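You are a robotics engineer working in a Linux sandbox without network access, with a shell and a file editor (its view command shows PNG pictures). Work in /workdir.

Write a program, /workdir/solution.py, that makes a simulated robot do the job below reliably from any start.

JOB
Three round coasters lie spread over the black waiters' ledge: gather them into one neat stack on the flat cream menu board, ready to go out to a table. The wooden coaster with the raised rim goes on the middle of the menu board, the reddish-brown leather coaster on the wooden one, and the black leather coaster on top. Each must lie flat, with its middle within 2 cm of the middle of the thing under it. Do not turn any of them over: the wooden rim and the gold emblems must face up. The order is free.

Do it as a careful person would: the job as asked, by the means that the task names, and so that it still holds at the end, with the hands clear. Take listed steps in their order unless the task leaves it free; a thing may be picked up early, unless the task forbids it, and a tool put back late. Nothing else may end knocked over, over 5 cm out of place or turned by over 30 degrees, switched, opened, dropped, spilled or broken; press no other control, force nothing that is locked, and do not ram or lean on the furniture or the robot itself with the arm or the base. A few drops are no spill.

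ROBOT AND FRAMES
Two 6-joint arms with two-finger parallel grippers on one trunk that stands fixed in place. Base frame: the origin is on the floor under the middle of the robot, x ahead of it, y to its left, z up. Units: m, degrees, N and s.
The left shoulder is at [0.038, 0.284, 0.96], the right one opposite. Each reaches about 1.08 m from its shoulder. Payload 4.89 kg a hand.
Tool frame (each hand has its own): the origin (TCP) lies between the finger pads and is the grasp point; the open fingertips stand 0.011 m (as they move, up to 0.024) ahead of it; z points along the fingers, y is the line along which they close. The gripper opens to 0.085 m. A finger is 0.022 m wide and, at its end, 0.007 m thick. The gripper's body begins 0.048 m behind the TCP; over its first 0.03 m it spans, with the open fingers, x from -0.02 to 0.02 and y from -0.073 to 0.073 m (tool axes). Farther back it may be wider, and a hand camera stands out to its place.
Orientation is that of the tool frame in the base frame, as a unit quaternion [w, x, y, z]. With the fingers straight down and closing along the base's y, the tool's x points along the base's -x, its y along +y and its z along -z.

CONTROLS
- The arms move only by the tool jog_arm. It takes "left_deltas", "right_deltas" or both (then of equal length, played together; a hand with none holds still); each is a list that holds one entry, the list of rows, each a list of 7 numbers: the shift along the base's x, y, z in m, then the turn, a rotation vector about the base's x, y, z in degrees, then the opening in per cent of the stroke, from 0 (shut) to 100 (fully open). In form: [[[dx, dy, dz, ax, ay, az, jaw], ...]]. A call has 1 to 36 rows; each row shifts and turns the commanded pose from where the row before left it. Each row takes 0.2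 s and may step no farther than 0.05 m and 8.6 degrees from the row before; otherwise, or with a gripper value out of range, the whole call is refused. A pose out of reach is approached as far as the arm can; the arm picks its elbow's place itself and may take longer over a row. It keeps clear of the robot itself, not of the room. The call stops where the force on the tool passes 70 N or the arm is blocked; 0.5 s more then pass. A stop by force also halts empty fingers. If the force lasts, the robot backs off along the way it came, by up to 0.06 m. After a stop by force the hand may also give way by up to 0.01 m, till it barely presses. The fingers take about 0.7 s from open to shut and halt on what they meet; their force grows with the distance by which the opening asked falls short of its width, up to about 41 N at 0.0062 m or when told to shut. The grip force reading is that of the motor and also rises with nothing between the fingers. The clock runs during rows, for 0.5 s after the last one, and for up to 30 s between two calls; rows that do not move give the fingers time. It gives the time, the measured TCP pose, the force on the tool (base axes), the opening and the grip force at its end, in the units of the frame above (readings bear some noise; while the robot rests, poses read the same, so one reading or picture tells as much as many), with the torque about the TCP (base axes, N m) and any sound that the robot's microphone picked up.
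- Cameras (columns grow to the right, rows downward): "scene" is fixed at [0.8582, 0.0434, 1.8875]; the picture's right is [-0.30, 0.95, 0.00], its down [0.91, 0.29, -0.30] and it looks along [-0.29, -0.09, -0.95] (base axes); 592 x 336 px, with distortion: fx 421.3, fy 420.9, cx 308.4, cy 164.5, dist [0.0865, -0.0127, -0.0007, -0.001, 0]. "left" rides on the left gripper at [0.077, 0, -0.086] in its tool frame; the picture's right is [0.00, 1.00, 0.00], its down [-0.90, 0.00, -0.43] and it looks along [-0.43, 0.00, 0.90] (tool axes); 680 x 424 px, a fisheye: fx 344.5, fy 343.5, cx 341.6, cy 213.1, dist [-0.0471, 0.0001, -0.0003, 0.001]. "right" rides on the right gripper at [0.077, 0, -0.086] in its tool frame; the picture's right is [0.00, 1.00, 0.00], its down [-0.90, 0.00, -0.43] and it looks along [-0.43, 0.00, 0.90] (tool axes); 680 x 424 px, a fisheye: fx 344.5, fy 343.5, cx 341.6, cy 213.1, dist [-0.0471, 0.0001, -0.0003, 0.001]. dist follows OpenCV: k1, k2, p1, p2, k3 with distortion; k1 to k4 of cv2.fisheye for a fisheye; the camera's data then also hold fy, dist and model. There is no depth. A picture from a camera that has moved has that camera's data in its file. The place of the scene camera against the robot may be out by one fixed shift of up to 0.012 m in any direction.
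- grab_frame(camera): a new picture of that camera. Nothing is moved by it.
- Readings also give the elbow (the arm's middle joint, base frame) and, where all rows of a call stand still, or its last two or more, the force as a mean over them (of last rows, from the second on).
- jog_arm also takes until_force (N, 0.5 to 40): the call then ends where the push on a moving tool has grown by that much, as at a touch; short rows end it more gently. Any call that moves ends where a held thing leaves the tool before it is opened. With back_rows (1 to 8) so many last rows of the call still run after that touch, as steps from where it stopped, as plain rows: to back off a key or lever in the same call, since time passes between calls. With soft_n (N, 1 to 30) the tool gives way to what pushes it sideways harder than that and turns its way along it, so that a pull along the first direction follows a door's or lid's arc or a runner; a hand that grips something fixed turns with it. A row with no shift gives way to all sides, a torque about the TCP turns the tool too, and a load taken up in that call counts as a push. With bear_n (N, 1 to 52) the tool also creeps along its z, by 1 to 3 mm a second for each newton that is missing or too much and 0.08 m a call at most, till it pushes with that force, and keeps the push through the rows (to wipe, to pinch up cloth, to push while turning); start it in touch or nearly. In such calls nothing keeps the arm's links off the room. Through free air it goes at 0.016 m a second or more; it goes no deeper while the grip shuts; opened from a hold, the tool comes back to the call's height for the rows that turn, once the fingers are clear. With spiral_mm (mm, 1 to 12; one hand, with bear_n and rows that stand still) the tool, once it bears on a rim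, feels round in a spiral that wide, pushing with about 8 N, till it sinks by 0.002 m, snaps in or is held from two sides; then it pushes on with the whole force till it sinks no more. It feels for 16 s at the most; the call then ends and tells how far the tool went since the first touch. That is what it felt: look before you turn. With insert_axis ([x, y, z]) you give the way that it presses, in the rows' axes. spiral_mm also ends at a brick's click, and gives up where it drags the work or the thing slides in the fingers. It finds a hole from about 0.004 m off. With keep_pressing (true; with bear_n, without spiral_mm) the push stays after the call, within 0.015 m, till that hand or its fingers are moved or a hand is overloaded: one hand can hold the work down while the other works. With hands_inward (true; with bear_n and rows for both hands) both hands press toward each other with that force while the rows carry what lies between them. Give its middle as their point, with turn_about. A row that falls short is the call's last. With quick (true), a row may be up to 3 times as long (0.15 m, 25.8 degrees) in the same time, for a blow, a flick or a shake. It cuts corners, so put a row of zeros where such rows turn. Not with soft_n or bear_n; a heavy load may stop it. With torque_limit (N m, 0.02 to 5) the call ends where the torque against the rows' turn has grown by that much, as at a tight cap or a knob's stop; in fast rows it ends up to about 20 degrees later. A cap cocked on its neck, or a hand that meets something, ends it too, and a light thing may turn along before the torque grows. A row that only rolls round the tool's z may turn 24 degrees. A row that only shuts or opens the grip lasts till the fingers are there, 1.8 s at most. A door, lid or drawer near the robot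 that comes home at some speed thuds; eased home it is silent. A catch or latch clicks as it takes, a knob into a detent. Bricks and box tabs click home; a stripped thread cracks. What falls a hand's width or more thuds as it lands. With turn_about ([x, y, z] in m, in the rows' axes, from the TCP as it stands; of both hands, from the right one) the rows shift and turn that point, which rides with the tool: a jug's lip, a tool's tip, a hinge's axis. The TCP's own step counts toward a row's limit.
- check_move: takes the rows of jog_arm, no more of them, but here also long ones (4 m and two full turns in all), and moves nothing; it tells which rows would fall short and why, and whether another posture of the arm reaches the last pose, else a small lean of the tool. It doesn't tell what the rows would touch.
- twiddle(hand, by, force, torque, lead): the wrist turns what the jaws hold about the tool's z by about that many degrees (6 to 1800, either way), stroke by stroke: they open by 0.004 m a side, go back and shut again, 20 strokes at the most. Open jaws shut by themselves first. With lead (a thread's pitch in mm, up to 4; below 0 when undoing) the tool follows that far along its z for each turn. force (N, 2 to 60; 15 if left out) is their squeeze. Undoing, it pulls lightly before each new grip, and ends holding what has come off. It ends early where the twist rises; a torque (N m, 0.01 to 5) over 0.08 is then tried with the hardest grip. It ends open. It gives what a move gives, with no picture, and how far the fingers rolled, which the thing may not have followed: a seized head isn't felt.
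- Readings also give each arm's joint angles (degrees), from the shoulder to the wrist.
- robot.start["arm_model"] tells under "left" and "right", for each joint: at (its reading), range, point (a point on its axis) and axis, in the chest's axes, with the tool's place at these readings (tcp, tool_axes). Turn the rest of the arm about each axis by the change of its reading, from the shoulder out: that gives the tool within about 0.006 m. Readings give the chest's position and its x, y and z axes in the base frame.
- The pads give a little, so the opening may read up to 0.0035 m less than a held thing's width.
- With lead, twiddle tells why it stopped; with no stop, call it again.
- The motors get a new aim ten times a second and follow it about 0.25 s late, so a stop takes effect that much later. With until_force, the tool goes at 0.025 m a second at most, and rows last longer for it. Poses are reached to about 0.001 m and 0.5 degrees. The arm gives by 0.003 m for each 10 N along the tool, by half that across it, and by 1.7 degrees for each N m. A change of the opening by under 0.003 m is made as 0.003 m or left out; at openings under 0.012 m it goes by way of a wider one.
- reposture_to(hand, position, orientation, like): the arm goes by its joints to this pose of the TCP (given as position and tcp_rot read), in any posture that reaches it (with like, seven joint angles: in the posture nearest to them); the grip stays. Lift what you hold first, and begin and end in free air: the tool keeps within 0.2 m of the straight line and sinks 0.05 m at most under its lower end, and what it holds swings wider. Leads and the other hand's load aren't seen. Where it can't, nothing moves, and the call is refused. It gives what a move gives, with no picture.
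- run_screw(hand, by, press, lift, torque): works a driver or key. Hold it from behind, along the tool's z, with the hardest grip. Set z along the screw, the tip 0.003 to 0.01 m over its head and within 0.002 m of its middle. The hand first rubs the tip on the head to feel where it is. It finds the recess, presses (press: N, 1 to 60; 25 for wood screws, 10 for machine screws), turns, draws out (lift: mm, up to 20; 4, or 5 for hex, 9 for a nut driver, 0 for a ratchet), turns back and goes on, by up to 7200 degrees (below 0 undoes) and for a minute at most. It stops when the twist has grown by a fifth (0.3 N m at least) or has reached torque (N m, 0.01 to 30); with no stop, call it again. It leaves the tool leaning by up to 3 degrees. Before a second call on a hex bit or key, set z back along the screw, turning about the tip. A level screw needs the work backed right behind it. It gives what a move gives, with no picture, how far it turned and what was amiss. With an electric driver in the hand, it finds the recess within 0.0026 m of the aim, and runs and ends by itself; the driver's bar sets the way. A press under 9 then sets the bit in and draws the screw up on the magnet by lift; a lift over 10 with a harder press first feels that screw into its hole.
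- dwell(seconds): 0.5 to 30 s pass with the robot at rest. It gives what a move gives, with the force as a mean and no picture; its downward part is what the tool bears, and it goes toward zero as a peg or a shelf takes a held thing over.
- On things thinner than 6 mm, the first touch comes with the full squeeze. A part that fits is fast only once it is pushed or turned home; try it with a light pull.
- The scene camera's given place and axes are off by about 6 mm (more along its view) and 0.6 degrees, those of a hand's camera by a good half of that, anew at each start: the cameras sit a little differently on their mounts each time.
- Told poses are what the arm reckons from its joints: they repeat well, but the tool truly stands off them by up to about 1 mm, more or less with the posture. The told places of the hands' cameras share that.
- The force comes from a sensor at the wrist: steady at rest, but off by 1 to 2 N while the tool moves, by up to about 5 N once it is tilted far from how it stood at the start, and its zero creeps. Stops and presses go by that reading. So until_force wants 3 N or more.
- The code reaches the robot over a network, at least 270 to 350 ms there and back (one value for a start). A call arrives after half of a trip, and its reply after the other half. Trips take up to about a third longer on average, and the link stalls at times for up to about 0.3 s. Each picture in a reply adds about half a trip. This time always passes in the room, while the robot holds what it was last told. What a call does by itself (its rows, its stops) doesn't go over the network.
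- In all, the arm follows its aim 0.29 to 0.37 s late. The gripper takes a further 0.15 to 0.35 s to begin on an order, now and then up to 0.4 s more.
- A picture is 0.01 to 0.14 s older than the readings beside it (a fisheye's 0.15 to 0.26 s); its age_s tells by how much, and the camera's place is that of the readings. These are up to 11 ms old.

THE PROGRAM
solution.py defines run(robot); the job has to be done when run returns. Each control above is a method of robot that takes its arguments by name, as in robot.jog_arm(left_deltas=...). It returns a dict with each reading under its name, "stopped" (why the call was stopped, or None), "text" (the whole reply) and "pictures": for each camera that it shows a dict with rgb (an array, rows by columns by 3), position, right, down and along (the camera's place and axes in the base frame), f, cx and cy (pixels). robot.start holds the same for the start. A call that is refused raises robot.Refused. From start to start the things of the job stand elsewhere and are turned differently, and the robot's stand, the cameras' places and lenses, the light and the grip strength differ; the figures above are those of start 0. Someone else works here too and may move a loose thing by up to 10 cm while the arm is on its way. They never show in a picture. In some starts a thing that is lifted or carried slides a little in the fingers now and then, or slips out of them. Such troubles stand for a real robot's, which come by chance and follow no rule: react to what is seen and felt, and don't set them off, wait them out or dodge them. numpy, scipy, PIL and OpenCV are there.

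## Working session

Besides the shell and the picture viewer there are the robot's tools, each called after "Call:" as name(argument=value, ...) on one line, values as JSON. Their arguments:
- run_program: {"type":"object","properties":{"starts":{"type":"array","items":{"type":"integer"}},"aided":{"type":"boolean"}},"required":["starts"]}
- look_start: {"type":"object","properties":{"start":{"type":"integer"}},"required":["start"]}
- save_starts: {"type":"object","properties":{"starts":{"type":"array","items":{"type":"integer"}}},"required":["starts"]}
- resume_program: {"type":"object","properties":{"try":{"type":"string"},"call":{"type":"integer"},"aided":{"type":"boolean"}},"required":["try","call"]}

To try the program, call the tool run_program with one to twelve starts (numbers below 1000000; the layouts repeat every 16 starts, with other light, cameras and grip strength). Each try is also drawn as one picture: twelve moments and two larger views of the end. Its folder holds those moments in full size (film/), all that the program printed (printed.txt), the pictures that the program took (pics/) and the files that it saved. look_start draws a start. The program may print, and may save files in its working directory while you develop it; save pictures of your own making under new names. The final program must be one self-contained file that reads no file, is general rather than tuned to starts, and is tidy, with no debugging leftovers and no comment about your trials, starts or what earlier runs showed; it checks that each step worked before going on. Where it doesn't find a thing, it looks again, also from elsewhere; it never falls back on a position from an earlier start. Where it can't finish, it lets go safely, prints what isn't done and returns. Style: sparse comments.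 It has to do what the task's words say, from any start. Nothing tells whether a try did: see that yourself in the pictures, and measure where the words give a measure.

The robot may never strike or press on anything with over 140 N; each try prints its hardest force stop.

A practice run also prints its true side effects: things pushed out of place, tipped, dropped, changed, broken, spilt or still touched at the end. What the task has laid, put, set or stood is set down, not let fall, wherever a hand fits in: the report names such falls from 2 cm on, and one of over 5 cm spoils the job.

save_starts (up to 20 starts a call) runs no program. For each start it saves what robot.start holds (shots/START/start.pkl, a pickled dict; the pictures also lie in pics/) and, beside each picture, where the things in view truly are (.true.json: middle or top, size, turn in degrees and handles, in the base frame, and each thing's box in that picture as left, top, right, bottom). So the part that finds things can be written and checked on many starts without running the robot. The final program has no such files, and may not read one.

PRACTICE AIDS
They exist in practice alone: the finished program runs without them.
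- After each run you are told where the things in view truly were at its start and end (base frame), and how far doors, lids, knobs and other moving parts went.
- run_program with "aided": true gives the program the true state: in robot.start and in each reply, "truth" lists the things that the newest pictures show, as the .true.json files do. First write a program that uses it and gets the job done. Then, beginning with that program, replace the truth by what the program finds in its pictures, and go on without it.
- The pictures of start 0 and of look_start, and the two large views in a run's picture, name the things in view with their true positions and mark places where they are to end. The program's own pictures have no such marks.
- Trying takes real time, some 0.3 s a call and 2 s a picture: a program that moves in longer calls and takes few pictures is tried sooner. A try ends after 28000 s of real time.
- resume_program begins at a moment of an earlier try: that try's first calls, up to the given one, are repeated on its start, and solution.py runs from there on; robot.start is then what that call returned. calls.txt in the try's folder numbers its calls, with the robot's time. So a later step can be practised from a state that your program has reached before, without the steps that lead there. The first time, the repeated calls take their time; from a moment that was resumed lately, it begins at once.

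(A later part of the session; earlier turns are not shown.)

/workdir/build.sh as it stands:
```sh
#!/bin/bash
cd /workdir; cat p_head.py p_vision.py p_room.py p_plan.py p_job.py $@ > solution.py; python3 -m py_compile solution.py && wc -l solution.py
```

```bash
cd /workdir; cat p_room.py p_plan.py
```

```text
# ---------------------------------------------------------------- room and arms

def tall_points(pics):
    """Points that stand well above the ledge, by a plane sweep over three views."""
    ref = pics[1]
    eye = np.asarray(ref['position'])
    ground = at(grid((eye[0], eye[0] + 1.0, eye[1] - 0.5, eye[1] + 0.8), 0.003), LEDGE_Z)
    rays = ground - eye
    greys = [cv2.GaussianBlur(np.sqrt(p['rgb'].astype(np.float32).mean(2) + 8), (0, 0), 0.9)
             for p in pics]

    def mean(a):
        return cv2.blur(a, (9, 9))

    def view(i, scale):
        grey, ok = sample(pics[i], eye + rays * scale, greys[i])
        m = mean(grey)
        return grey, m, mean(grey * grey) - m * m + 0.004, mean(ok.astype(np.float32)) > 0.99

    g0, m0, v0, ok0 = view(1, 1)
    scales = 1 / np.linspace(0.45, 2.3, 56)
    match = np.array([np.minimum(*[(mean(g * g0) - m * m0) / np.sqrt(v * v0) * (ok & ok0)
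                                   for g, m, v, ok in (view(0, s), view(2, s))])
                      for s in scales])
    level, best = match.argmax(0), match.max(0)
    rival = np.where(np.abs(np.arange(len(scales))[:, None, None] - level) > 4, match, -1).max(0)
    points = eye + rays * scales[level][..., None]
    tall = (best > 0.82) & (best - rival > 0.1) & (points[..., 2] > LEDGE_Z + 0.045)
    tall &= level < len(scales) - 1
    return points[ndimage.binary_opening(tall, np.ones((3, 3)))]


class Room:
    """Distance to whatever stands on the ledge."""
    CELL = 0.01
    ORIGIN = np.array([0.2, -0.7, LEDGE_Z])
    SHAPE = (110, 150, 45)

    def __init__(self, points):
        cells = np.round((points - self.ORIGIN) / self.CELL).astype(int)
        cells = cells[((cells >= 0) & (cells < self.SHAPE)).all(1)]
        counts = np.zeros(self.SHAPE)
        np.add.at(counts, tuple(cells.T), 1)
        crowd = ndimage.uniform_filter(counts.sum(2), 13) * 13**2
        solid = (counts > 0) & (crowd > 100)[..., None]
        solid = np.logical_or.accumulate(solid[..., ::-1], 2)[..., ::-1]
        bridge = dist(grid((-6, 7, -6, 7), 1), 0) <= 6
        solid |= ndimage.binary_closing(solid, bridge[..., None])
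        solid[-1, -1, 0] = True
        self.field = ndimage.distance_transform_edt(~solid) * self.CELL

    def gap(self, points):
        cells = (points.reshape(-1, 3) - self.ORIGIN) / self.CELL
        return ndimage.map_coordinates(self.field, cells.T, order=1, mode='nearest').reshape(points.shape[:-1])

    def slack(self, hand, tcp, rot, width):
        """Least of the arm's spare reach and the room's gap to hand, camera and wrist."""
        wide = width / 2
        balls = np.array([(0, s * y, z, r) for s in (-1, 1) for y, z, r in (
            (wide + 0.004, 0.005, 0.014), (wide + 0.01, -0.03, 0.02),
            (0.035 + 0.4 * wide, -0.065, 0.024), (0.035, -0.095, 0.028))]
            + [(0, 0, -0.12, 0.045), (0, 0, -0.17, 0.045), (0.083, 0, -0.097, 0.034)])
        gaps = self.gap(tcp[..., None, :] + rot.apply(balls[:, :3])) - balls[:, 3]
        housings, spare = wrist(hand, tcp, rot)
        return np.min([gaps.min(-1), self.gap(housings).min(0) - 0.06, spare], 0)

    def route(self, hand, start, goal, other):
        """Poses from start to goal, bowed up or aside as far as the room and the other hand ask."""
        angles = np.array([heading_and_lean(rot) for _, rot in (start, goal)])
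        count = max(3, dist(start[0], goal[0]) / 0.03, np.ptp(angles, axis=0).max() / 6)
        t = np.linspace(0, 1, int(count) + 2)[1:, None]
        rots = [attitude(*a) for a in angles[0] + t * (angles[1] - angles[0])]
        bows = np.vstack([at(grid((-0.2, 0.11, -0.1, 0.11), 0.05).reshape(-1, 2), z)
                          for z in (0, 0.06, 0.12)])
        tcps = (start[0] + t * (goal[0] - start[0]))[:, None] + (4 * t * (1 - t))[:, None] * bows
        slack = np.min([(self.slack(hand, tcp, rot, STROKE), hand_gap((tcp, rot), other))
                        for tcp, rot in zip(tcps, rots)], (0, 1))
        best = np.argmax(slack.clip(max=ROOMY) - 0.03 * dist(bows, 0))
        return list(zip(tcps[:, best], rots))

    def viewpoint(self, xy, turn):
        """A hand and a pose for it from which its camera sees xy well."""
        views = []
        for back, height, lean in ((0.13, 0.27, 0), (0.19, 0.28, 8), (0.27, 0.31, 16)):
            for hand in HANDS if xy[1] > -0.11 else HANDS[::-1]:
                heading = bearing(xy - ARM_ROOT[hand][:2]) + turn
                pose = camera_pose(at(xy - back * unit(heading), LEDGE_Z + height), heading, lean)
                views.append((min(self.slack(hand, *pose, STROKE), ROOMY), hand, pose))
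        return max(views, key=lambda v: v[0])[1:]


def wrist(hand, tcp, rot):
    """Middles of the three wrist housings, and the reach that the arm has to spare."""
    shoulder = ARM_ROOT[hand]
    side = np.sign(shoulder[1])
    along = rot.apply(UP)
    outer = tcp - 0.242 * along
    d = outer - shoulder
    pan = np.arctan2(d[..., 1], d[..., 0]) + side * np.arcsin(0.134 / dist(d[..., :2], 0).clip(0.14))
    normal = np.stack([-np.sin(pan), np.cos(pan), 0 * pan], -1)
    link = np.cross(along, normal)
    middle = outer - 0.1 * link / dist(link, 0)[..., None]
    spare = 0.817 - dist(middle + 0.134 * side * normal, shoulder)
    return np.array([outer, middle, middle + 0.127 * side * normal]), spare


def hand_gap(one, other):
    spine = np.outer((0.02, 0.09, 0.16, 0.24), -UP)
    a, b = (tcp[..., None, :] + rot.apply(spine) for tcp, rot in (one, other))
    return dist(a[..., None, :], b).min((-1, -2)) - 0.12


def attitude(heading, lean=0.0):
    """Fingers down and tipped forward by lean; the camera trails behind the heading."""
    return Rotation.from_euler('ZY', [heading, 180 - lean], degrees=True)


def heading_and_lean(rot):
    across = rot.apply([0, 1, 0])
    heading = bearing([across[1], -across[0]])
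    return heading, np.degrees(np.arcsin(rot.apply(UP)[:2] @ unit(heading)))


def camera_pose(position, heading, lean):
    rot = attitude(heading, lean)
    return position - rot.apply(CAMERA), rot


# ---------------------------------------------------------------- planning

Grip = namedtuple('Grip', 'jaws leans axes squeeze')
Drag = namedtuple('Drag', 'name spot hand heading')
Carry = namedtuple('Carry', 'lean first_axis last_axis')

GRIP = {'wood': Grip({'left': 0.024, 'right': 0.066}, (15, 24), np.arange(-150, -25, 10), 11),
        **dict.fromkeys(LEATHER, Grip({'left': 0.018, 'right': 0.044}, (1,), np.arange(-130, -45, 10), 7))}
# The right hand pushes a coaster this far, which seats it between its two fingers.
SEATING = 0.016
STAND_OFF = {'left': SEATING + 0.008, 'right': 0.011}
# Circles, along the grip's axis, that cover a leather coaster and the fingers beside it.
FOOTPRINT = ((-0.076, 0.026), (-SEATING, LEATHER_R), (0, LEATHER_R), (0.058, 0.036))
# A coaster is only moved to places this far inside the part of the ledge that is known.
SURE = 0.035
DRAG_STYLES = (('right', 20), ('left', -20), ('right', -20), ('left', 20))


def fork(name, hand, xy, axis, lean, base, back=0.0):
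    """The hands face each other along axis, each with the edges of both fingers on the coaster's wall."""
    heading = axis if hand == 'left' else axis + 180
    width = GRIP[name].jaws[hand]
    s, c = np.sin(np.radians(lean)), np.cos(np.radians(lean))
    tip = np.sqrt(0.057**2 - (width / 2 - 0.006)**2) - 0.0327
    edge_z = base + (0.012 if name == 'wood' else 0.022 * s)
    behind = np.sqrt(RADIUS[name]**2 - width**2 / 4) + 0.011 * c + tip * s + back
    return at(xy - behind * unit(heading), edge_z - 0.011 * s + tip * c), attitude(heading, lean)


def fingertip(xy, top, heading):
    """Shut fingertips on a thing's top."""
    return at(xy + 0.002 * unit(heading), top + 0.0263), attitude(heading, 20)


class Layout:
    """The things where they were last seen, and the ways to move them."""

    def __init__(self, things, room=None):
        self.things, self.room = things, room
        self.ledge, self.voids = None, []
        self.wood_set_at = None

    def xy(self, name):
        return self.things[name].xy

    def put(self, name, xy):
        self.things[name] = self.things[name]._replace(xy=xy)

    def bottom_up(self):
        """Of two leather coasters that overlap, the one seen more fully lies on top."""
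        return sorted(self.things,
                      key=lambda n: (n != 'board', n != 'wood', self.things[n].quality, n == 'black'))

    def outside(self, name, xy):
        thing = self.things[name]
        if name != 'board':
            return dist(xy, thing.xy) - RADIUS[name]
        local = (xy - thing.xy) @ np.c_[unit(thing.angle), unit(thing.angle + 90)]
        over = np.abs(local) - BOARD_HALF
        return dist(over.clip(0), 0) + over.max(-1).clip(max=0)

    def base(self, name, within=0.0):
        """Height of whatever is under a thing's middle, or within some distance of it."""
        order = self.bottom_up()
        under = [n for n in order[:order.index(name)] if self.outside(n, self.xy(name)) < within]
        return max([LEDGE_Z, *map(self.top, under)])

    def top(self, name):
        return self.base(name) + HEIGHT[name]

    def others(self, name):
        """All things but one and what rides on it."""
        riders = LEATHER if name == 'wood' else ()
        return [n for n in self.things
                if n != name and not (n in riders and dist(self.xy(n), self.xy(name)) < 0.025)]

    def locate(self, pic, centre=None):
        """The things that a picture shows round centre, each at the height of what it lies on."""
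        area = AREA if centre is None else (centre[:, None] + (-0.2, 0.2)).ravel()
        wood_z = LEDGE_Z + WOOD_H
        on_wood = centre is not None and self.outside('wood', centre) < 0
        ring_z = wood_z if on_wood else LEDGE_Z + THIN
        found = dict(sorted(find_rings(pic, area, ring_z), key=lambda ring: ring[1].quality),
                     board=find_board(pic, area), wood=find_wood(pic, area, wood_z))
        found = {name: thing for name, thing in found.items() if thing}
        pile = Layout({**self.unseen(), **found})
        eye = np.asarray(pic['position'])
        for name, thing in found.items():
            taken = {'board': LEDGE_Z + THIN, 'wood': wood_z}.get(name, ring_z)
            scale = (eye[2] - pile.top(name)) / (eye[2] - taken)
            found[name] = thing._replace(xy=eye[:2] + (thing.xy - eye[:2]) * scale)
        if self.wood_set_at is not None and not found.keys() >= set(LEATHER):
            found = {**self.leaning(pic, found.get('wood', self.things['wood']).xy), **found}
        return {name: thing for name, thing in found.items()
                if centre is None or name in LEATHER or dist(thing.xy, self.xy(name)) < 0.16}

    def leaning(self, pic, wood):
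        """Leather coasters that have slid off the wooden one and lean on its rim."""
        def slope(xy):
            return LEDGE_Z + WOOD_H + 2 * THIN - 0.3 * (dist(xy, wood) - WOOD_R)
        rings = find_rings(pic, (wood[:, None] + (-0.16, 0.16)).ravel(), slope)
        return {name: thing for name, thing in rings if 0 < dist(thing.xy, wood) - WOOD_R < LEATHER_R}

    def unseen(self):
        return {name: thing._replace(quality=0) for name, thing in self.things.items()}

    def update(self, pic, centre):
        """Take in a close picture; gives the names of the things that it accounts for."""
        found, old = self.locate(pic, centre), self.things
        if 'wood' in found and self.wood_set_at is not None:
            # The hands know better than the camera where they set the wooden coaster down.
            wood = found['wood'].xy
            if dist(wood, self.wood_set_at) < 0.012:
                found.update({n: t._replace(xy=t.xy + self.wood_set_at - wood)
                              for n, t in found.items() if dist(t.xy, wood) < WOOD_R})
        if 'black' in found and 'red' not in found:
            offset = old['red'].xy - old['wood'].xy
            covered = Thing(found.get('wood', old['wood']).xy + offset, 0, 0)
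            if dist(offset, 0) < 0.03 and dist(covered.xy, found['black'].xy) < LEATHER_R:
                found['red'] = covered
        self.things = self.unseen()
        for name, thing in found.items():
            if dist(thing.xy, centre) < 0.09 or dist(thing.xy, old[name].xy) > 0.03:
                self.things[name] = thing
        return set(found)

    def mark_ledge(self):
        """Whatever lies between the things is surely ledge."""
        rim = unit(np.arange(0, 360, 20)).T
        board = self.things['board']
        corners = grid((-1, 2, -1, 2), 2).reshape(-1, 2) * BOARD_HALF
        points = [board.xy + corners @ np.array([unit(board.angle), unit(board.angle + 90)]),
                  *(self.xy(name) + RADIUS[name] * rim for name in UNDER)]
        self.ledge = ConvexHull(np.vstack(points), incremental=True)

    def on_ledge(self, xy):
        """How far inside the known part of the ledge a point lies."""
        return -(at(xy, 1) @ self.ledge.equations.T).max(-1)

    def beyond(self, xy):
        """A point a little farther out from the known ledge than xy."""
        sides = self.ledge.equations
        return xy + 0.05 * sides[np.argmax(sides @ at(xy, 1)), :2]

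    def free_radius(self, name, xy, floor=LEDGE_Z):
        """Distance to anything else that rises above floor."""
        gaps = [np.where(self.top(n) > floor + 0.001, self.outside(n, xy), 1) for n in self.others(name)]
        return np.min([*gaps, self.room.gap(at(xy, LEDGE_Z + 0.02))], 0)

    def free_spots(self, name, margin):
        """Empty places on the known ledge or not far off it."""
        spots = grid(AREA, 0.012).reshape(-1, 2)
        inside = self.on_ledge(spots)
        hopeful = np.all([inside > -0.05, *(dist(spots, void) > 0.08 for void in self.voids)], 0)
        return spots[((inside > SURE) | hopeful) & (self.free_radius(name, spots) > RADIUS[name] + margin)]

    def in_the_way(self, name):
        """A leather coaster that has come to lie on this one or on its place."""
        places = np.array([self.xy(name), self.xy(UNDER[name])])
        for other in self.bottom_up()[::-1]:
            if other in LEATHER and other in self.others(name) and other != UNDER[name]:
                raised = self.base(other, LEATHER_R - 0.005) > LEDGE_Z
                if raised and self.outside(other, places).min() < RADIUS[name]:
                    return other
        return None

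    def skim(self, name, way):
        """Heights for a carried coaster, just above whatever it passes."""
        return 0.008 + np.max([np.where(self.outside(n, way) < RADIUS[name] + 0.045, self.top(n), LEDGE_Z)
                               for n in self.others(name)], 0)

    def grip_slack(self, name, xy, axis, lean):
        """Least room to spare in a two-handed grip: to the room, in reach and between the wrists."""
        def pose(hand, back=0.0):
            return fork(name, hand, xy, axis, lean, LEDGE_Z + 0.008, back)

        left, right = (wrist(hand, *pose(hand))[0] for hand in HANDS)
        return np.min([3 * (dist(left[:, None], right).min((0, 1)) - 0.096),
                       self.room.gap(at(xy, LEDGE_Z + 0.02)) - RADIUS[name],
                       *(self.room.slack(h, *pose(h, back), width)
                         for h in HANDS for back, width in ((0, 0), (STAND_OFF[h], STROKE)))], 0)

    def best_slack(self, name, xy):
        grip = GRIP[name]
        return np.max([self.grip_slack(name, xy, a, lean) for a in grip.axes for lean in grip.leans], 0)

    def drags(self, name, spots):
        """For each spot, the best way to draw a thing there and that way's slack."""
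        way = np.linspace(self.xy(name), spots, 12)
        slack = np.array([self.room.slack(hand, *fingertip(way, self.top(name), heading), 0.012).min(0)
                          for hand, heading in DRAG_STYLES]).clip(max=ROOMY)
        free = self.free_radius(name, way)
        blocked = free.min(0) < min(free[0, 0], RADIUS[name] + 0.006) - 0.003
        return ([Drag(name, spot, *DRAG_STYLES[i]) for spot, i in zip(spots, slack.argmax(0))],
                np.where(blocked, -1, slack.max(0)))

    def footing(self, name, spots, axis):
        """Cost of bringing the fingers down beside a coaster; the first spot is where it lies."""
        elsewhere = np.arange(len(spots)) > 0
        if name == 'wood':
            return 0.3 * (WOOD_R + 0.02 - self.free_radius(name, spots)).clip(0) * elsewhere
        floor = np.where(elsewhere, LEDGE_Z, self.base(name))
        free = np.min([self.free_radius(name, spots + u * unit(axis), floor) - r for u, r in FOOTPRINT], 0)
        ledge = np.min([self.on_ledge(spots + u * unit(axis)) for u, _ in FOOTPRINT], 0)
        crowded = free < np.where(elsewhere, 0.01, 0.003)
        return crowded + 0.8 * (0.02 - free).clip(0) + 0.8 * (0.022 - ledge).clip(0)

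    def plan(self, name, goal, drag_cost, failed=()):
        """The next step toward goal: a Drag, a Carry, or None where there is no room."""
        start, grip = self.xy(name), GRIP[name]
        spots = np.vstack([start, self.free_spots(name, 0.004)])
        spots = spots[dist(spots, start) < 0.3]
        drags, drag_slack = self.drags(name, spots)
        drag_slack[0] = ROOMY
        far = dist(spots, start)
        doubts = 0.04 * (self.on_ledge(spots) < SURE) + 0.05 * (self.base(name) > LEDGE_Z)
        effort = 0.05 * far + (far > 0) * (drag_cost + doubts)
        footing = np.array([self.footing(name, spots, axis) for axis in grip.axes])
        for spot, axis in failed:
            footing += 0.008 * np.outer(np.abs(grip.axes - axis) < 25, dist(spots, spot) < 0.025)

        way = np.linspace(spots, goal, 9)
        ends = grid((0, len(grip.axes)) * 2, 1).reshape(-1, 2)
        turning = np.linspace(ends[:, 0], ends[:, 1], len(way)).round().astype(int)
        twist = np.abs(grip.axes[ends] + 85).sum(1) + 4 * np.ptp(grip.axes[ends], axis=1)
        cost = effort + footing[ends[:, 0]] + 4e-5 * twist[:, None]
        best, step = -0.5, None
        for rank, lean in enumerate(grip.leans):
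            table = np.array([self.grip_slack(name, way, axis, lean) for axis in grip.axes])
            slack = np.minimum(table[turning, np.arange(len(way))[:, None]].min(0), drag_slack)
            score = np.where(slack > 0.002, slack - cost - 0.016 * rank, -1)
            e, s = np.unravel_index(score.argmax(), score.shape)
            if score[e, s] > best:
                best, step = score[e, s], drags[s] if s else Carry(lean, *grip.axes[ends[e]])
        return step

    def spare_spot(self, name):
        """A free place for a coaster that is in the way."""
        spots = self.free_spots(name, 0.004)
        score = (self.best_slack(name, spots).clip(max=ROOMY) + self.free_radius(name, spots).clip(max=0.1)
                 - 0.05 * dist(spots, self.xy(name)) - (self.on_ledge(spots) < SURE))
        return spots[score.argmax()]

    def clearing(self, name):
        """A Drag that takes a leather coaster on the ledge farther from this one, or None."""
        best, step = 0.02, None
        for other in LEATHER:
            if other != name and self.base(other) == LEDGE_Z:
                spots = np.vstack([self.xy(other), self.free_spots(other, 0.015)])
                drags, slack = self.drags(other, spots)
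                apart = dist(spots, self.xy(name)).clip(max=0.25)
                gain = apart - apart[0] - 0.2 * dist(spots, spots[0]) - (slack < 0.005)
                gain -= 0.05 * (self.on_ledge(spots) < SURE)
                if gain.max() > best:
                    best, step = gain.max(), drags[gain.argmax()]
        return step

    def board_shift(self):
        """A short Drag that brings the board to where both hands can work on it, if it needs one."""
        board = self.xy('board')
        spots = board + grid((-0.04, 0.041) * 2, 0.01).reshape(-1, 2)
        spots = spots[np.argsort(dist(spots, board))][:49]
        slack = np.minimum(self.best_slack('wood', spots), self.best_slack('red', spots))
        drags, drag_slack = self.drags('board', spots)
        score = slack.clip(max=0.02) - 0.05 * dist(spots, board) - (drag_slack < 0.002)
        return drags[score.argmax()] if slack[0] < 0.006 and score.argmax() else None
```

```bash
cd /workdir; cat p_job.py
```

```text
# ---------------------------------------------------------------- motion

class Miss(Exception):
    """A step did not work; it may when tried again."""


class Stuck(Exception):
    """The job cannot go on."""


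class Body:
    def __init__(self, robot):
        self.robot, self.last = robot, robot.start
        self.jaws = dict.fromkeys(HANDS, STROKE)

    def read(self, hand, key):
        return np.array(self.last[f'{hand}_{key}'])

    def pose(self, hand):
        w, *xyz = self.read(hand, 'tcp_rot')
        return self.read(hand, 'position'), Rotation.from_quat([*xyz, w])

    def height(self, hand):
        return self.read(hand, 'position')[2]

    def picture(self, camera):
        return self.robot.grab_frame(camera=camera)['pictures'][camera]

    def follow(self, paths, step, **options):
        """Play the steps between each hand's poses, hands together; gives why it stopped early."""
        rows = {hand: [] for hand in paths}
        for i in range(1, len(next(iter(paths.values())))):
            legs = {hand: np.r_[p[i][0] - p[i - 1][0], (p[i][1] * p[i - 1][1].inv()).as_rotvec(degrees=True)]
                    for hand, p in paths.items()}
            count = 1 + int(max(max(dist(leg[:3], 0) / step, dist(leg[3:], 0) / 8) for leg in legs.values()))
            for hand, leg in legs.items():
                rows[hand] += [leg / count] * count
        rows = {hand: [[*map(float, row), 100 * self.jaws[hand] / STROKE] for row in (*r, np.zeros(6))]
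                for hand, r in rows.items()}
        for i in range(0, len(next(iter(rows.values()))), 36):
            self.last = self.robot.jog_arm(**{f'{h}_deltas': [r[i:i + 36]] for h, r in rows.items()}, **options)
            if self.last['stopped']:
                return self.last['stopped']
        return None

    def move(self, poses, step, **options):
        return self.follow({hand: [self.pose(hand), pose] for hand, pose in poses.items()}, step, **options)

    def shift(self, shifts, step, **options):
        still = Rotation.identity()
        return self.follow({hand: [(np.zeros(3), still), (d, still)] for hand, d in shifts.items()},
                           step, **options)

    def grip(self, widths):
        self.jaws.update(widths)
        self.shift({hand: np.zeros(3) for hand in widths}, 1)

    def feel_down(self, hand, level):
        """Lower a hand till it touches; gives by how much above level it did."""
        touched = self.shift({hand: (level - 0.009 - self.height(hand)) * UP}, 0.002, until_force=4)
        return self.height(hand) - level if touched else -np.inf

    def ahead(self, hand):
        return at(unit(heading_and_lean(self.pose(hand)[1])[0]), 0)

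    def squeeze(self):
        """Force with which the two hands press against each other."""
        return -np.mean([self.read(hand, 'force') @ self.ahead(hand) for hand in HANDS])


# ---------------------------------------------------------------- the job

LOOKOUTS = (('left', (0.46, 0.20, 1.37), -20), ('right', (0.50, -0.20, 1.37), 10),
            ('left', (0.32, 0.12, 1.30), -10), ('left', (0.62, 0.34, 1.37), -40),
            ('right', (0.62, -0.32, 1.37), 30), ('right', (0.42, -0.06, 1.30), 30))
MOST_TRIES = 10
GIVE = 0.0006  # m by which the two arms together yield to each newton of squeeze


def other_hand(hand):
    return HANDS[1 - HANDS.index(hand)]


class Job:
    def __init__(self, robot):
        self.body = Body(robot)
        self.layout = Layout({}, Room(np.zeros((0, 3))))
        self.holding = False
        self.idle_squeeze = 0.0
        self.height_error = dict.fromkeys(HANDS, 0.0)
        self.scene_error = {}
        self.doubted = []
        self.board_shifted = False
        self.tries = Counter()
        self.grips_tried = {name: [] for name in UNDER}
        self.done = set()

    def work(self):
        self.survey()
        while name := self.misplaced():
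            self.tries[name] += 1
            if self.tries[name] > MOST_TRIES:
                raise Stuck(f'the {LABEL[name]} did not get to its place')
            try:
                self.advance(name)
            except Miss as miss:
                print(f'{LABEL[name]}: {miss}; looking again')
            self.let_go()

    def misplaced(self):
        """The lowest coaster that is not on the middle of the thing meant to be under it."""
        layout = self.layout
        seen = self.look('board')
        overhead = layout.locate(self.body.picture('scene'), layout.xy('board'))
        for name in overhead.keys() & seen:
            self.scene_error[name] = overhead[name].xy - layout.xy(name)
        self.done, accepted = set(), self.done
        for name, under in UNDER.items():
            allowed = 0.014 if name in accepted or self.tries[name] > 3 else 0.01
            if name not in seen and dist(layout.xy(name), layout.xy(under)) < 0.03:
                seen |= self.look(name)
            if dist(layout.xy(name), layout.xy(under)) > allowed:
                return name
            self.done.add(name)
        return None

    def advance(self, name):
        layout = self.layout
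        if name == 'wood' and not self.board_shifted and layout.outside('board', layout.xy('wood')) > 0:
            if shift := layout.board_shift():
                self.board_shifted = True
                return self.drag(shift)
        self.look(name)
        other = layout.in_the_way(name)
        if other and other in self.glance(other):
            return self.transfer(other, None)
        return self.transfer(name, UNDER[name])

    def transfer(self, name, onto):
        """Put a coaster onto another thing or, with none given, out of the way."""
        layout, drag_cost = self.layout, 0.006
        for _ in range(6):
            goal = layout.xy(onto) if onto else layout.spare_spot(name)
            step = layout.plan(name, goal, drag_cost, self.grips_tried[name]) or layout.clearing(name)
            if step is None:
                break
            if isinstance(step, Carry):
                self.grips_tried[name].append((layout.xy(name), step.first_axis))
                self.clamp(name, step)
                return self.carry(name, step, goal, onto)
            if layout.on_ledge(step.spot) < SURE:
                self.probe(step)
                continue
            self.drag(step)
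            self.look(step.name)
            drag_cost += 0.015
        raise Miss('there is no room for both hands')

    # -- getting about and looking

    def travel(self, hand, pose):
        body = self.body
        start = body.pose(hand)
        if dist(start[0], pose[0]) > 0.003 or (start[1].inv() * pose[1]).magnitude() > 0.02:
            route = self.layout.room.route(hand, start, pose, body.pose(other_hand(hand)))
            return not body.follow({hand: [start, *route]}, 0.045) and dist(body.pose(hand)[0], pose[0]) < 0.01
        return True

    def park(self, *hands):
        for hand in hands:
            self.travel(hand, (PARK[hand], attitude(0)))

    def travel_alone(self, hand, pose):
        self.park(other_hand(hand))
        return self.travel(hand, pose)

    def survey(self):
        layout, pictures = self.layout, self.body.robot.start['pictures']
        for camera in ('scene', *HANDS):
            layout.things.update(layout.locate(pictures[camera]))
        for name in LABEL:
            if name not in layout.things:
                self.search(name)
        layout.mark_ledge()
        wood, board = layout.xy('wood'), layout.xy('board')
        eye = np.array([max(wood[0], board[0]) - 0.22, (wood[1] + board[1]) / 2 - 0.08, 1.38])
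        views = []
        for side in (0, 0.04, 0.08):
            self.travel_alone('right', camera_pose(eye + (0, side, 0), 10, 22))
            views.append(self.body.picture('right'))
        layout.room = Room(tall_points(views))

    def search(self, name):
        self.park(*HANDS)
        for camera, eye, heading in (('scene', None, None), *LOOKOUTS):
            if eye:
                self.travel_alone(camera, camera_pose(np.array(eye), heading, 0))
            found = self.layout.locate(self.body.picture(camera))
            if name in found:
                self.layout.things[name] = found[name]
                return
        raise Stuck(f'the {LABEL[name]} is nowhere to be seen')

    def glance(self, name, turn=0):
        """One close picture of a thing's place; gives the names of all that it accounts for."""
        centre = self.layout.xy(name)
        hand, pose = self.layout.room.viewpoint(centre, turn)
        self.travel_alone(hand, pose)
        return self.layout.update(self.body.picture(hand), centre)

    def look(self, name):
        """Glance, and search if need be, till a thing is seen from close by."""
        for attempt, turn in enumerate((0, 35, -35, 70, 0)):
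            centre = self.layout.xy(name)
            seen = self.glance(name, turn)
            if name in seen and dist(self.layout.xy(name), centre) < 0.06:
                return seen
            if name not in seen and attempt % 2 == 1:
                self.search(name)
        raise Stuck(f'the {LABEL[name]} cannot be made out from close by')

    def confirm(self, name, *hands):
        """A last look from the hands, just before they go down."""
        layout = self.layout
        before = layout.xy(name)
        places = [layout.xy(name) for hand in hands if name in layout.update(self.body.picture(hand), before)]
        if places and dist(places, before).max() < 0.015:
            layout.put(name, np.mean(places, 0))
        elif any(dist(before, spot) < 0.008 for spot in self.doubted):
            # Twice found here from above: that outweighs this slanted view.
            layout.put(name, before)
        else:
            self.doubted.append(before)
            raise Miss('it is no longer where it was')

    def track(self, name):
        """Follow a thing with the scene camera, in case it has been moved since it was seen from close by."""
        layout = self.layout
        now = layout.locate(self.body.picture('scene'), layout.xy(name)).get(name)
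        if now and now.quality > 0.55 and name in self.scene_error:
            moved = now.xy - self.scene_error[name] - layout.xy(name)
            if dist(moved, 0) > 0.012:
                for rider in layout.things.keys() - layout.others(name):
                    layout.put(rider, layout.xy(rider) + moved)

    def let_go(self):
        """Lower what is held till it rests, then back away, rise and open."""
        body = self.body
        if self.holding:
            drop = min(map(body.height, HANDS)) - LEDGE_Z - 0.01
            body.shift(dict.fromkeys(HANDS, -drop * UP), 0.002, until_force=3.5)
            self.holding = False
        low = [h for h in HANDS if body.height(h) < LEDGE_Z + 0.075]
        if low:
            body.shift({h: 0.002 * UP - 0.01 * body.ahead(h) for h in low}, 0.003)
            body.shift({h: (LEDGE_Z + 0.08 - body.height(h)) * UP for h in low}, 0.02)
        body.grip(dict.fromkeys(HANDS, STROKE))

    # -- one fingertip

    def probe(self, drag):
        """Feel whether the ledge goes on beyond a spot."""
        body, layout = self.body, self.layout
        point = layout.beyond(drag.spot)
        felt = False
        if self.travel_alone(drag.hand, fingertip(point, LEDGE_Z + 0.05, drag.heading)):
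            body.grip({drag.hand: 0})
            felt = abs(body.feel_down(drag.hand, fingertip(point, LEDGE_Z, 0)[0][2])) < 0.006
            self.let_go()
        if felt:
            layout.ledge.add_points([point])
        else:
            layout.voids.append(point)

    def drag(self, drag):
        body, layout = self.body, self.layout
        name, spot, hand, heading = drag
        top, highest = layout.top(name), layout.base(name, RADIUS[name]) + HEIGHT[name]
        if not self.travel_alone(hand, fingertip(layout.xy(name) - 0.03 * unit(heading), top + 0.06, heading)):
            raise Miss('the hand does not get there')
        self.confirm(name, hand)
        body.grip({hand: 0})
        here = layout.xy(name)
        early = body.move({hand: fingertip(here, highest + 0.008, heading)}, 0.01, until_force=5)
        if early or body.feel_down(hand, fingertip(here, top, heading)[0][2]) < -0.002:
            raise Miss('its top is not felt where it should be')
        body.shift({hand: -0.0018 * UP}, 0.002)
        if highest > top + THIN:
            body.shift({hand: at(spot - here, 0)}, 0.002, bear_n=5)
        else:
            body.shift({hand: at(spot - here, 0)}, 0.007, until_force=14)
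        body.shift({hand: 0.012 * UP}, 0.004)
        layout.put(name, spot)
        self.let_go()

    # -- both hands

    def clamp(self, name, carry):
        body, layout = self.body, self.layout
        grip, base = GRIP[name], layout.base(name)

        def beside(hand, height):
            return fork(name, hand, layout.xy(name), carry.first_axis, carry.lean, base + height, STAND_OFF[hand])

        nearest_first = sorted(HANDS, key=lambda h: dist(body.pose(h)[0], beside(h, 0)[0]))
        if not all(self.travel(hand, beside(hand, 0.055)) for hand in nearest_first):
            raise Miss('the hands do not get there')
        self.confirm(name, *HANDS)
        body.grip(grip.jaws)
        body.move({h: beside(h, 0.03) for h in HANDS}, 0.015, until_force=5)
        if body.move({h: beside(h, 0 if name == 'wood' else 0.006) for h in HANDS}, 0.005, until_force=5):
            raise Miss('a finger met something on the way down')
        if name in LEATHER:
            for hand in HANDS:
                self.touch_down(hand, beside(hand, 0)[0][2], base == LEDGE_Z)
        self.idle_squeeze = body.squeeze()

        if body.shift({'right': (STAND_OFF['right'] + SEATING) * body.ahead('right')}, 0.003, until_force=12):
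            raise Miss('it does not slide')
        gap = self.between(name, carry.first_axis, carry.lean)[1]
        close = gap + 0.0013 + GIVE * grip.squeeze
        jammed = body.shift({'left': close * body.ahead('left')}, 0.002, until_force=20)
        if jammed or self.squeeze() < 2:
            raise Miss('it is not between the hands')
        if self.squeeze() < grip.squeeze - 1.5:
            more = GIVE * (grip.squeeze - self.squeeze()) / 2
            body.shift({h: more * body.ahead(h) for h in HANDS}, 0.002)
        self.holding = True

    def touch_down(self, hand, level, on_ledge):
        """Bring the fingertips level with a leather coaster's underside."""
        body = self.body
        if not on_ledge:
            body.shift({hand: (level + self.height_error[hand] + 0.0007 - body.height(hand)) * UP}, 0.002)
            return
        error = body.feel_down(hand, level)
        if abs(error) > 0.0028:
            raise Miss('the ledge beside it is not felt where it should be')
        self.height_error[hand] = error
        body.shift({hand: 0.0002 * UP}, 0.002)

    def squeeze(self):
        return self.body.squeeze() - self.idle_squeeze

    def between(self, name, axis, lean):
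        """Middle of the space between the hands, and by how much it is wider than the coaster."""
        left, right = (self.body.pose(h)[0][:2] - fork(name, h, np.zeros(2), axis, lean, 0)[0][:2] for h in HANDS)
        return (left + right) / 2, (right - left) @ unit(axis)

    def carry(self, name, carry, goal, onto):
        body, layout = self.body, self.layout
        lean, axis, last_axis = carry
        z, back = layout.base(name), -GIVE * GRIP[name].squeeze / 2

        def play(stations, step):
            stopped = body.follow({h: [fork(name, h, xy, a, lean, z, back) for xy, a, z in stations] for h in HANDS},
                                  step)
            layout.put(name, self.between(name, stations[-1][1], lean)[0])
            if stopped or self.squeeze() < 0.35 * GRIP[name].squeeze:
                raise Miss('it slipped from between the hands')
            return stations[-1]

        here = self.between(name, axis, lean)[0]
        station = play([(here, axis, z), (here, axis, layout.skim(name, here))], 0.004)
        for short in (0.17, 0, 0):
            here, axis = layout.xy(name), station[1]
            count = int(max(dist(here, goal) / 0.012, abs(last_axis - axis) / 3)) + 2
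            way = np.linspace(here, goal, count)
            stations = [s for s in zip(way, np.linspace(axis, last_axis, count), layout.skim(name, way))
                        if dist(s[0], goal) >= short]
            if stations:
                station = play([(here, axis, station[2]), *stations], 0.013)
            if onto and dist(layout.xy(name), goal) > 0.11:
                self.track('board' if name == 'wood' else 'wood')
                goal, planned = layout.xy(onto), goal
                if dist(goal, planned) > 0.01 and layout.grip_slack(name, goal, last_axis, lean) < 0.002:
                    raise Miss(f'the {LABEL[onto]} has been moved')
            if dist(layout.xy(name), goal) < 0.003:
                break
        if name == 'wood':
            layout.wood_set_at = layout.xy(name)


def run(robot):
    job = Job(robot)
    try:
        job.work()
    except Exception as trouble:
        print(f'Giving up: {trouble!r}')
    job.let_go()
    job.park(*HANDS)
    for name, under in UNDER.items():
        print(f'{"Done" if name in job.done else "NOT done"}: the {LABEL[name]} on the {LABEL[under]}.')
```

```bash
cd /workdir; cat tp3.py; cat chk.py; ps aux | grep tp3 | head; nproc; ./build.sh p_debug.py
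```

```text
from tp import *
import multiprocessing as mp
def one(a):
    s,k=a; rng=np.random.default_rng(s*1000+k)
    L=lay(s); T=dict(L.things); n=('wood','board','red','black')[k%4]
    for _ in range(100):
        L.things[n]=T[n]._replace(xy=T[n].xy+unit(rng.uniform(0,360))*rng.uniform(0.05,0.1))
        p=L.xy(n)
        rim=p+unit(np.arange(0,360,20)).T*RADIUS[n] if n!='board' else p+grid((-1,1.1,-1,1.1),0.25).reshape(-1,2)*BOARD_HALF@np.array([unit(T[n].angle),unit(T[n].angle+90)])
        e1=min((T[m].xy@unit(45)) for m in T); e2=min((T[m].xy@unit(-45)) for m in T)
        if L.free_radius(n,rim).min()>0.0 and p@unit(45)>e1-0.02 and p@unit(-45)>e2-0.02: break
    else: return s,n,p,True,''
    return s,n,p.round(2),*sim(L,T)
if __name__=='__main__':
    with mp.Pool() as P: R=P.map(one,[(s,k) for s in range(16) for k in range(40)])
    print(len(R), 'fail', sum(not r[3] for r in R), 'board shifts', sum('BOARD' in r[4] for r in R), 'lean24', sum('(24' in r[4] for r in R))
    for r in R:
        if not r[3] or 'P' in r[4] or 'CLEAR' in r[4]: print(r)
import sys,re,glob
for d in sorted(glob.glob(f'runs/{sys.argv[1]}_*')):
    t=open(d+'/trace.txt').read().split('\n')
    big=0; 
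    for l in t:
        for m in re.finditer(r'F\[([^\]]*)\]',l):
            f=sum(float(x)**2 for x in m.group(1).split(','))**.5
            if f>big: big,bl=f,l
    odd=[l[:170] for l in t if 'STOP' in l and not re.search('touch_down|let_go|drag',l.split()[1])]
    tilts=sorted({m for l in t for m in re.findall(r'(\w+)\[[^\]]*\]tilt(\d+)',l)})
    print(d, f'maxF {big:.0f} {bl.split()[1]}', 'tilts',tilts, *odd)
agent     7469  0.0  0.0   7696  3232 ?        S    12:52   0:00 timeout 560 python3 tp3.py
agent     7559  0.0  0.0   4320  2644 ?        S    12:52   0:00 grep tp3
2
1122 solution.py
```

Call:
run_program(starts=[84,89,95,96,97,98,99], aided=true)

```text
start 84: the program ran to its end; ended at 385 s after 164 calls; force stops 0; side effects: none; picture: runs/027_start84/film.png
truly, at the start (base frame, m): wooden coaster middle [0.913, -0.22, 0.958], turned -19.0 degrees; menu board middle [0.83, 0.025, 0.952], turned -51.0 degrees; coaster middle [0.547, 0.093, 0.952], turned -143.0 degrees; coaster middle [0.78, 0.18, 0.952], turned -65.0 degrees
truly, at the end (base frame, m): wooden coaster middle [0.821, 0.037, 0.962], turned -39.0 degrees; menu board middle [0.823, 0.036, 0.952], turned -57.0 degrees; coaster middle [0.822, 0.036, 0.973], turned -151.0 degrees; coaster middle [0.823, 0.036, 0.977], turned -43.0 degrees
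Done: the wooden coaster on the menu board.
Done: the reddish-brown coaster on the wooden coaster.
Done: the black coaster on the reddish-brown coaster.

start 89: the program ran to its end; ended at 306 s after 133 calls; force stops 0; side effects: none; picture: runs/027_start89/film.png
truly, at the start (base frame, m): wooden coaster middle [0.846, -0.204, 0.958], turned -35.0 degrees; menu board middle [0.7, 0.081, 0.952], turned -31.0 degrees; coaster middle [0.482, 0.132, 0.952], turned 163.0 degrees; coaster middle [0.658, 0.348, 0.952], turned -47.0 degrees; steel straw middle [0.945, -0.04, 1.047], turned -18.0 degrees; steel straw middle [0.958, -0.019, 1.035], turned -50.0 degrees
truly, at the end (base frame, m): wooden coaster middle [0.701, 0.077, 0.962], turned -48.0 degrees; menu board middle [0.7, 0.081, 0.952], turned -31.0 degrees; coaster middle [0.7, 0.078, 0.973], turned 165.0 degrees; coaster middle [0.704, 0.08, 0.977], turned -44.0 degrees
Done: the wooden coaster on the menu board.
Done: the reddish-brown coaster on the wooden coaster.
Done: the black coaster on the reddish-brown coaster.

start 95: the program ran to its end; ended at 283 s after 119 calls; force stops 0; side effects: none; picture: runs/027_start95/film.png
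truly, at the start (base frame, m): wooden coaster middle [0.815, -0.092, 0.958], turned -138.0 degrees; menu board middle [0.676, 0.045, 0.952], turned 140.0 degrees; coaster middle [0.532, 0.109, 0.952], turned 38.0 degrees; coaster middle [0.841, 0.298, 0.952], turned 58.0 degrees; sake bottle middle [0.919, 0.566, 1.062], turned -45.0 degrees
truly, at the end (base frame, m): wooden coaster middle [0.674, 0.042, 0.962], turned -141.0 degrees; menu board middle [0.676, 0.045, 0.952], turned 140.0 degrees; coaster middle [0.676, 0.044, 0.973], turned 39.0 degrees; coaster middle [0.676, 0.048, 0.977], turned 58.0 degrees
Done: the wooden coaster on the menu board.
Done: the reddish-brown coaster on the wooden coaster.
Done: the black coaster on the reddish-brown coaster.

start 96: the program ran to its end; ended at 407 s after 167 calls; force stops 0; side effects: none; picture: runs/027_start96/film.png
truly, at the start (base frame, m): wooden coaster middle [0.795, -0.23, 0.958], turned -62.0 degrees; menu board middle [0.634, -0.062, 0.952], turned -140.0 degrees; coaster middle [0.585, 0.166, 0.952], turned 50.0 degrees; coaster middle [0.709, 0.247, 0.952], turned -63.0 degrees; sake bottle middle [0.919, 0.495, 1.062], turned -45.0 degrees; steel straw middle [0.896, -0.061, 1.047], turned -18.0 degrees; steel straw middle [0.908, -0.041, 1.035], turned -50.0 degrees; steel straw middle [0.949, -0.117, 1.047], turned -140.0 degrees; steel straw middle [0.903, 0.023, 1.051], turned -42.0 degrees; steel straw middle [0.959, -0.128, 1.06], turned -41.0 degrees
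truly, at the end (base frame, m): wooden coaster middle [0.635, -0.069, 0.962], turned -60.0 degrees; menu board middle [0.634, -0.062, 0.952], turned -140.0 degrees; coaster middle [0.635, -0.069, 0.973], turned 51.0 degrees; coaster middle [0.636, -0.068, 0.977], turned -60.0 degrees
wooden coaster: it is no longer where it was; looking again
wooden coaster: it slipped from between the hands; looking again
wooden coaster: it is no longer where it was; looking again
Done: the wooden coaster on the menu board.
Done: the reddish-brown coaster on the wooden coaster.
Done: the black coaster on the reddish-brown coaster.

start 97: the program ran to its end; ended at 323 s after 136 calls; force stops 0; side effects: none; picture: runs/027_start97/film.png
truly, at the start (base frame, m): wooden coaster middle [0.886, -0.213, 0.958], turned 5.0 degrees; menu board middle [0.794, 0.039, 0.952], turned -101.0 degrees; coaster middle [0.556, 0.115, 0.952], turned 81.0 degrees; coaster middle [0.648, 0.19, 0.952], turned 37.0 degrees
truly, at the end (base frame, m): wooden coaster middle [0.795, 0.032, 0.962], turned -4.0 degrees; menu board middle [0.794, 0.039, 0.952], turned -101.0 degrees; coaster middle [0.793, 0.033, 0.973], turned 85.0 degrees; coaster middle [0.791, 0.032, 0.977], turned 38.0 degrees
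Done: the wooden coaster on the menu board.
Done: the reddish-brown coaster on the wooden coaster.
Done: the black coaster on the reddish-brown coaster.

start 98: the program ran to its end; ended at 335 s after 143 calls; force stops 0; side effects: none; picture: runs/027_start98/film.png
truly, at the start (base frame, m): wooden coaster middle [0.83, -0.263, 0.958], turned -4.0 degrees; menu board middle [0.67, -0.086, 0.952], turned -24.0 degrees; coaster middle [0.738, 0.109, 0.952], turned -160.0 degrees; coaster middle [0.467, 0.073, 0.952], turned -81.0 degrees
truly, at the end (base frame, m): wooden coaster middle [0.668, -0.088, 0.962], turned -5.0 degrees; menu board middle [0.67, -0.086, 0.952], turned -24.0 degrees; coaster middle [0.667, -0.088, 0.973], turned -161.0 degrees; coaster middle [0.668, -0.086, 0.977], turned -81.0 degrees
Done: the wooden coaster on the menu board.
Done: the reddish-brown coaster on the wooden coaster.
Done: the black coaster on the reddish-brown coaster.

start 99: the program ran to its end; ended at 327 s after 136 calls; force stops 0; side effects: none; picture: runs/027_start99/film.png
truly, at the start (base frame, m): wooden coaster middle [0.846, -0.158, 0.958], turned -36.0 degrees; menu board middle [0.665, -0.004, 0.952], turned -128.0 degrees; coaster middle [0.472, 0.132, 0.952], turned 73.0 degrees; coaster middle [0.686, 0.239, 0.952], turned 34.0 degrees
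truly, at the end (base frame, m): wooden coaster middle [0.663, -0.006, 0.962], turned -43.0 degrees; menu board middle [0.665, -0.004, 0.952], turned -128.0 degrees; coaster middle [0.663, -0.004, 0.973], turned 70.0 degrees; coaster middle [0.663, -0.002, 0.977], turned 33.0 degrees
Done: the wooden coaster on the menu board.
Done: the reddish-brown coaster on the wooden coaster.
Done: the black coaster on the reddish-brown coaster.
```

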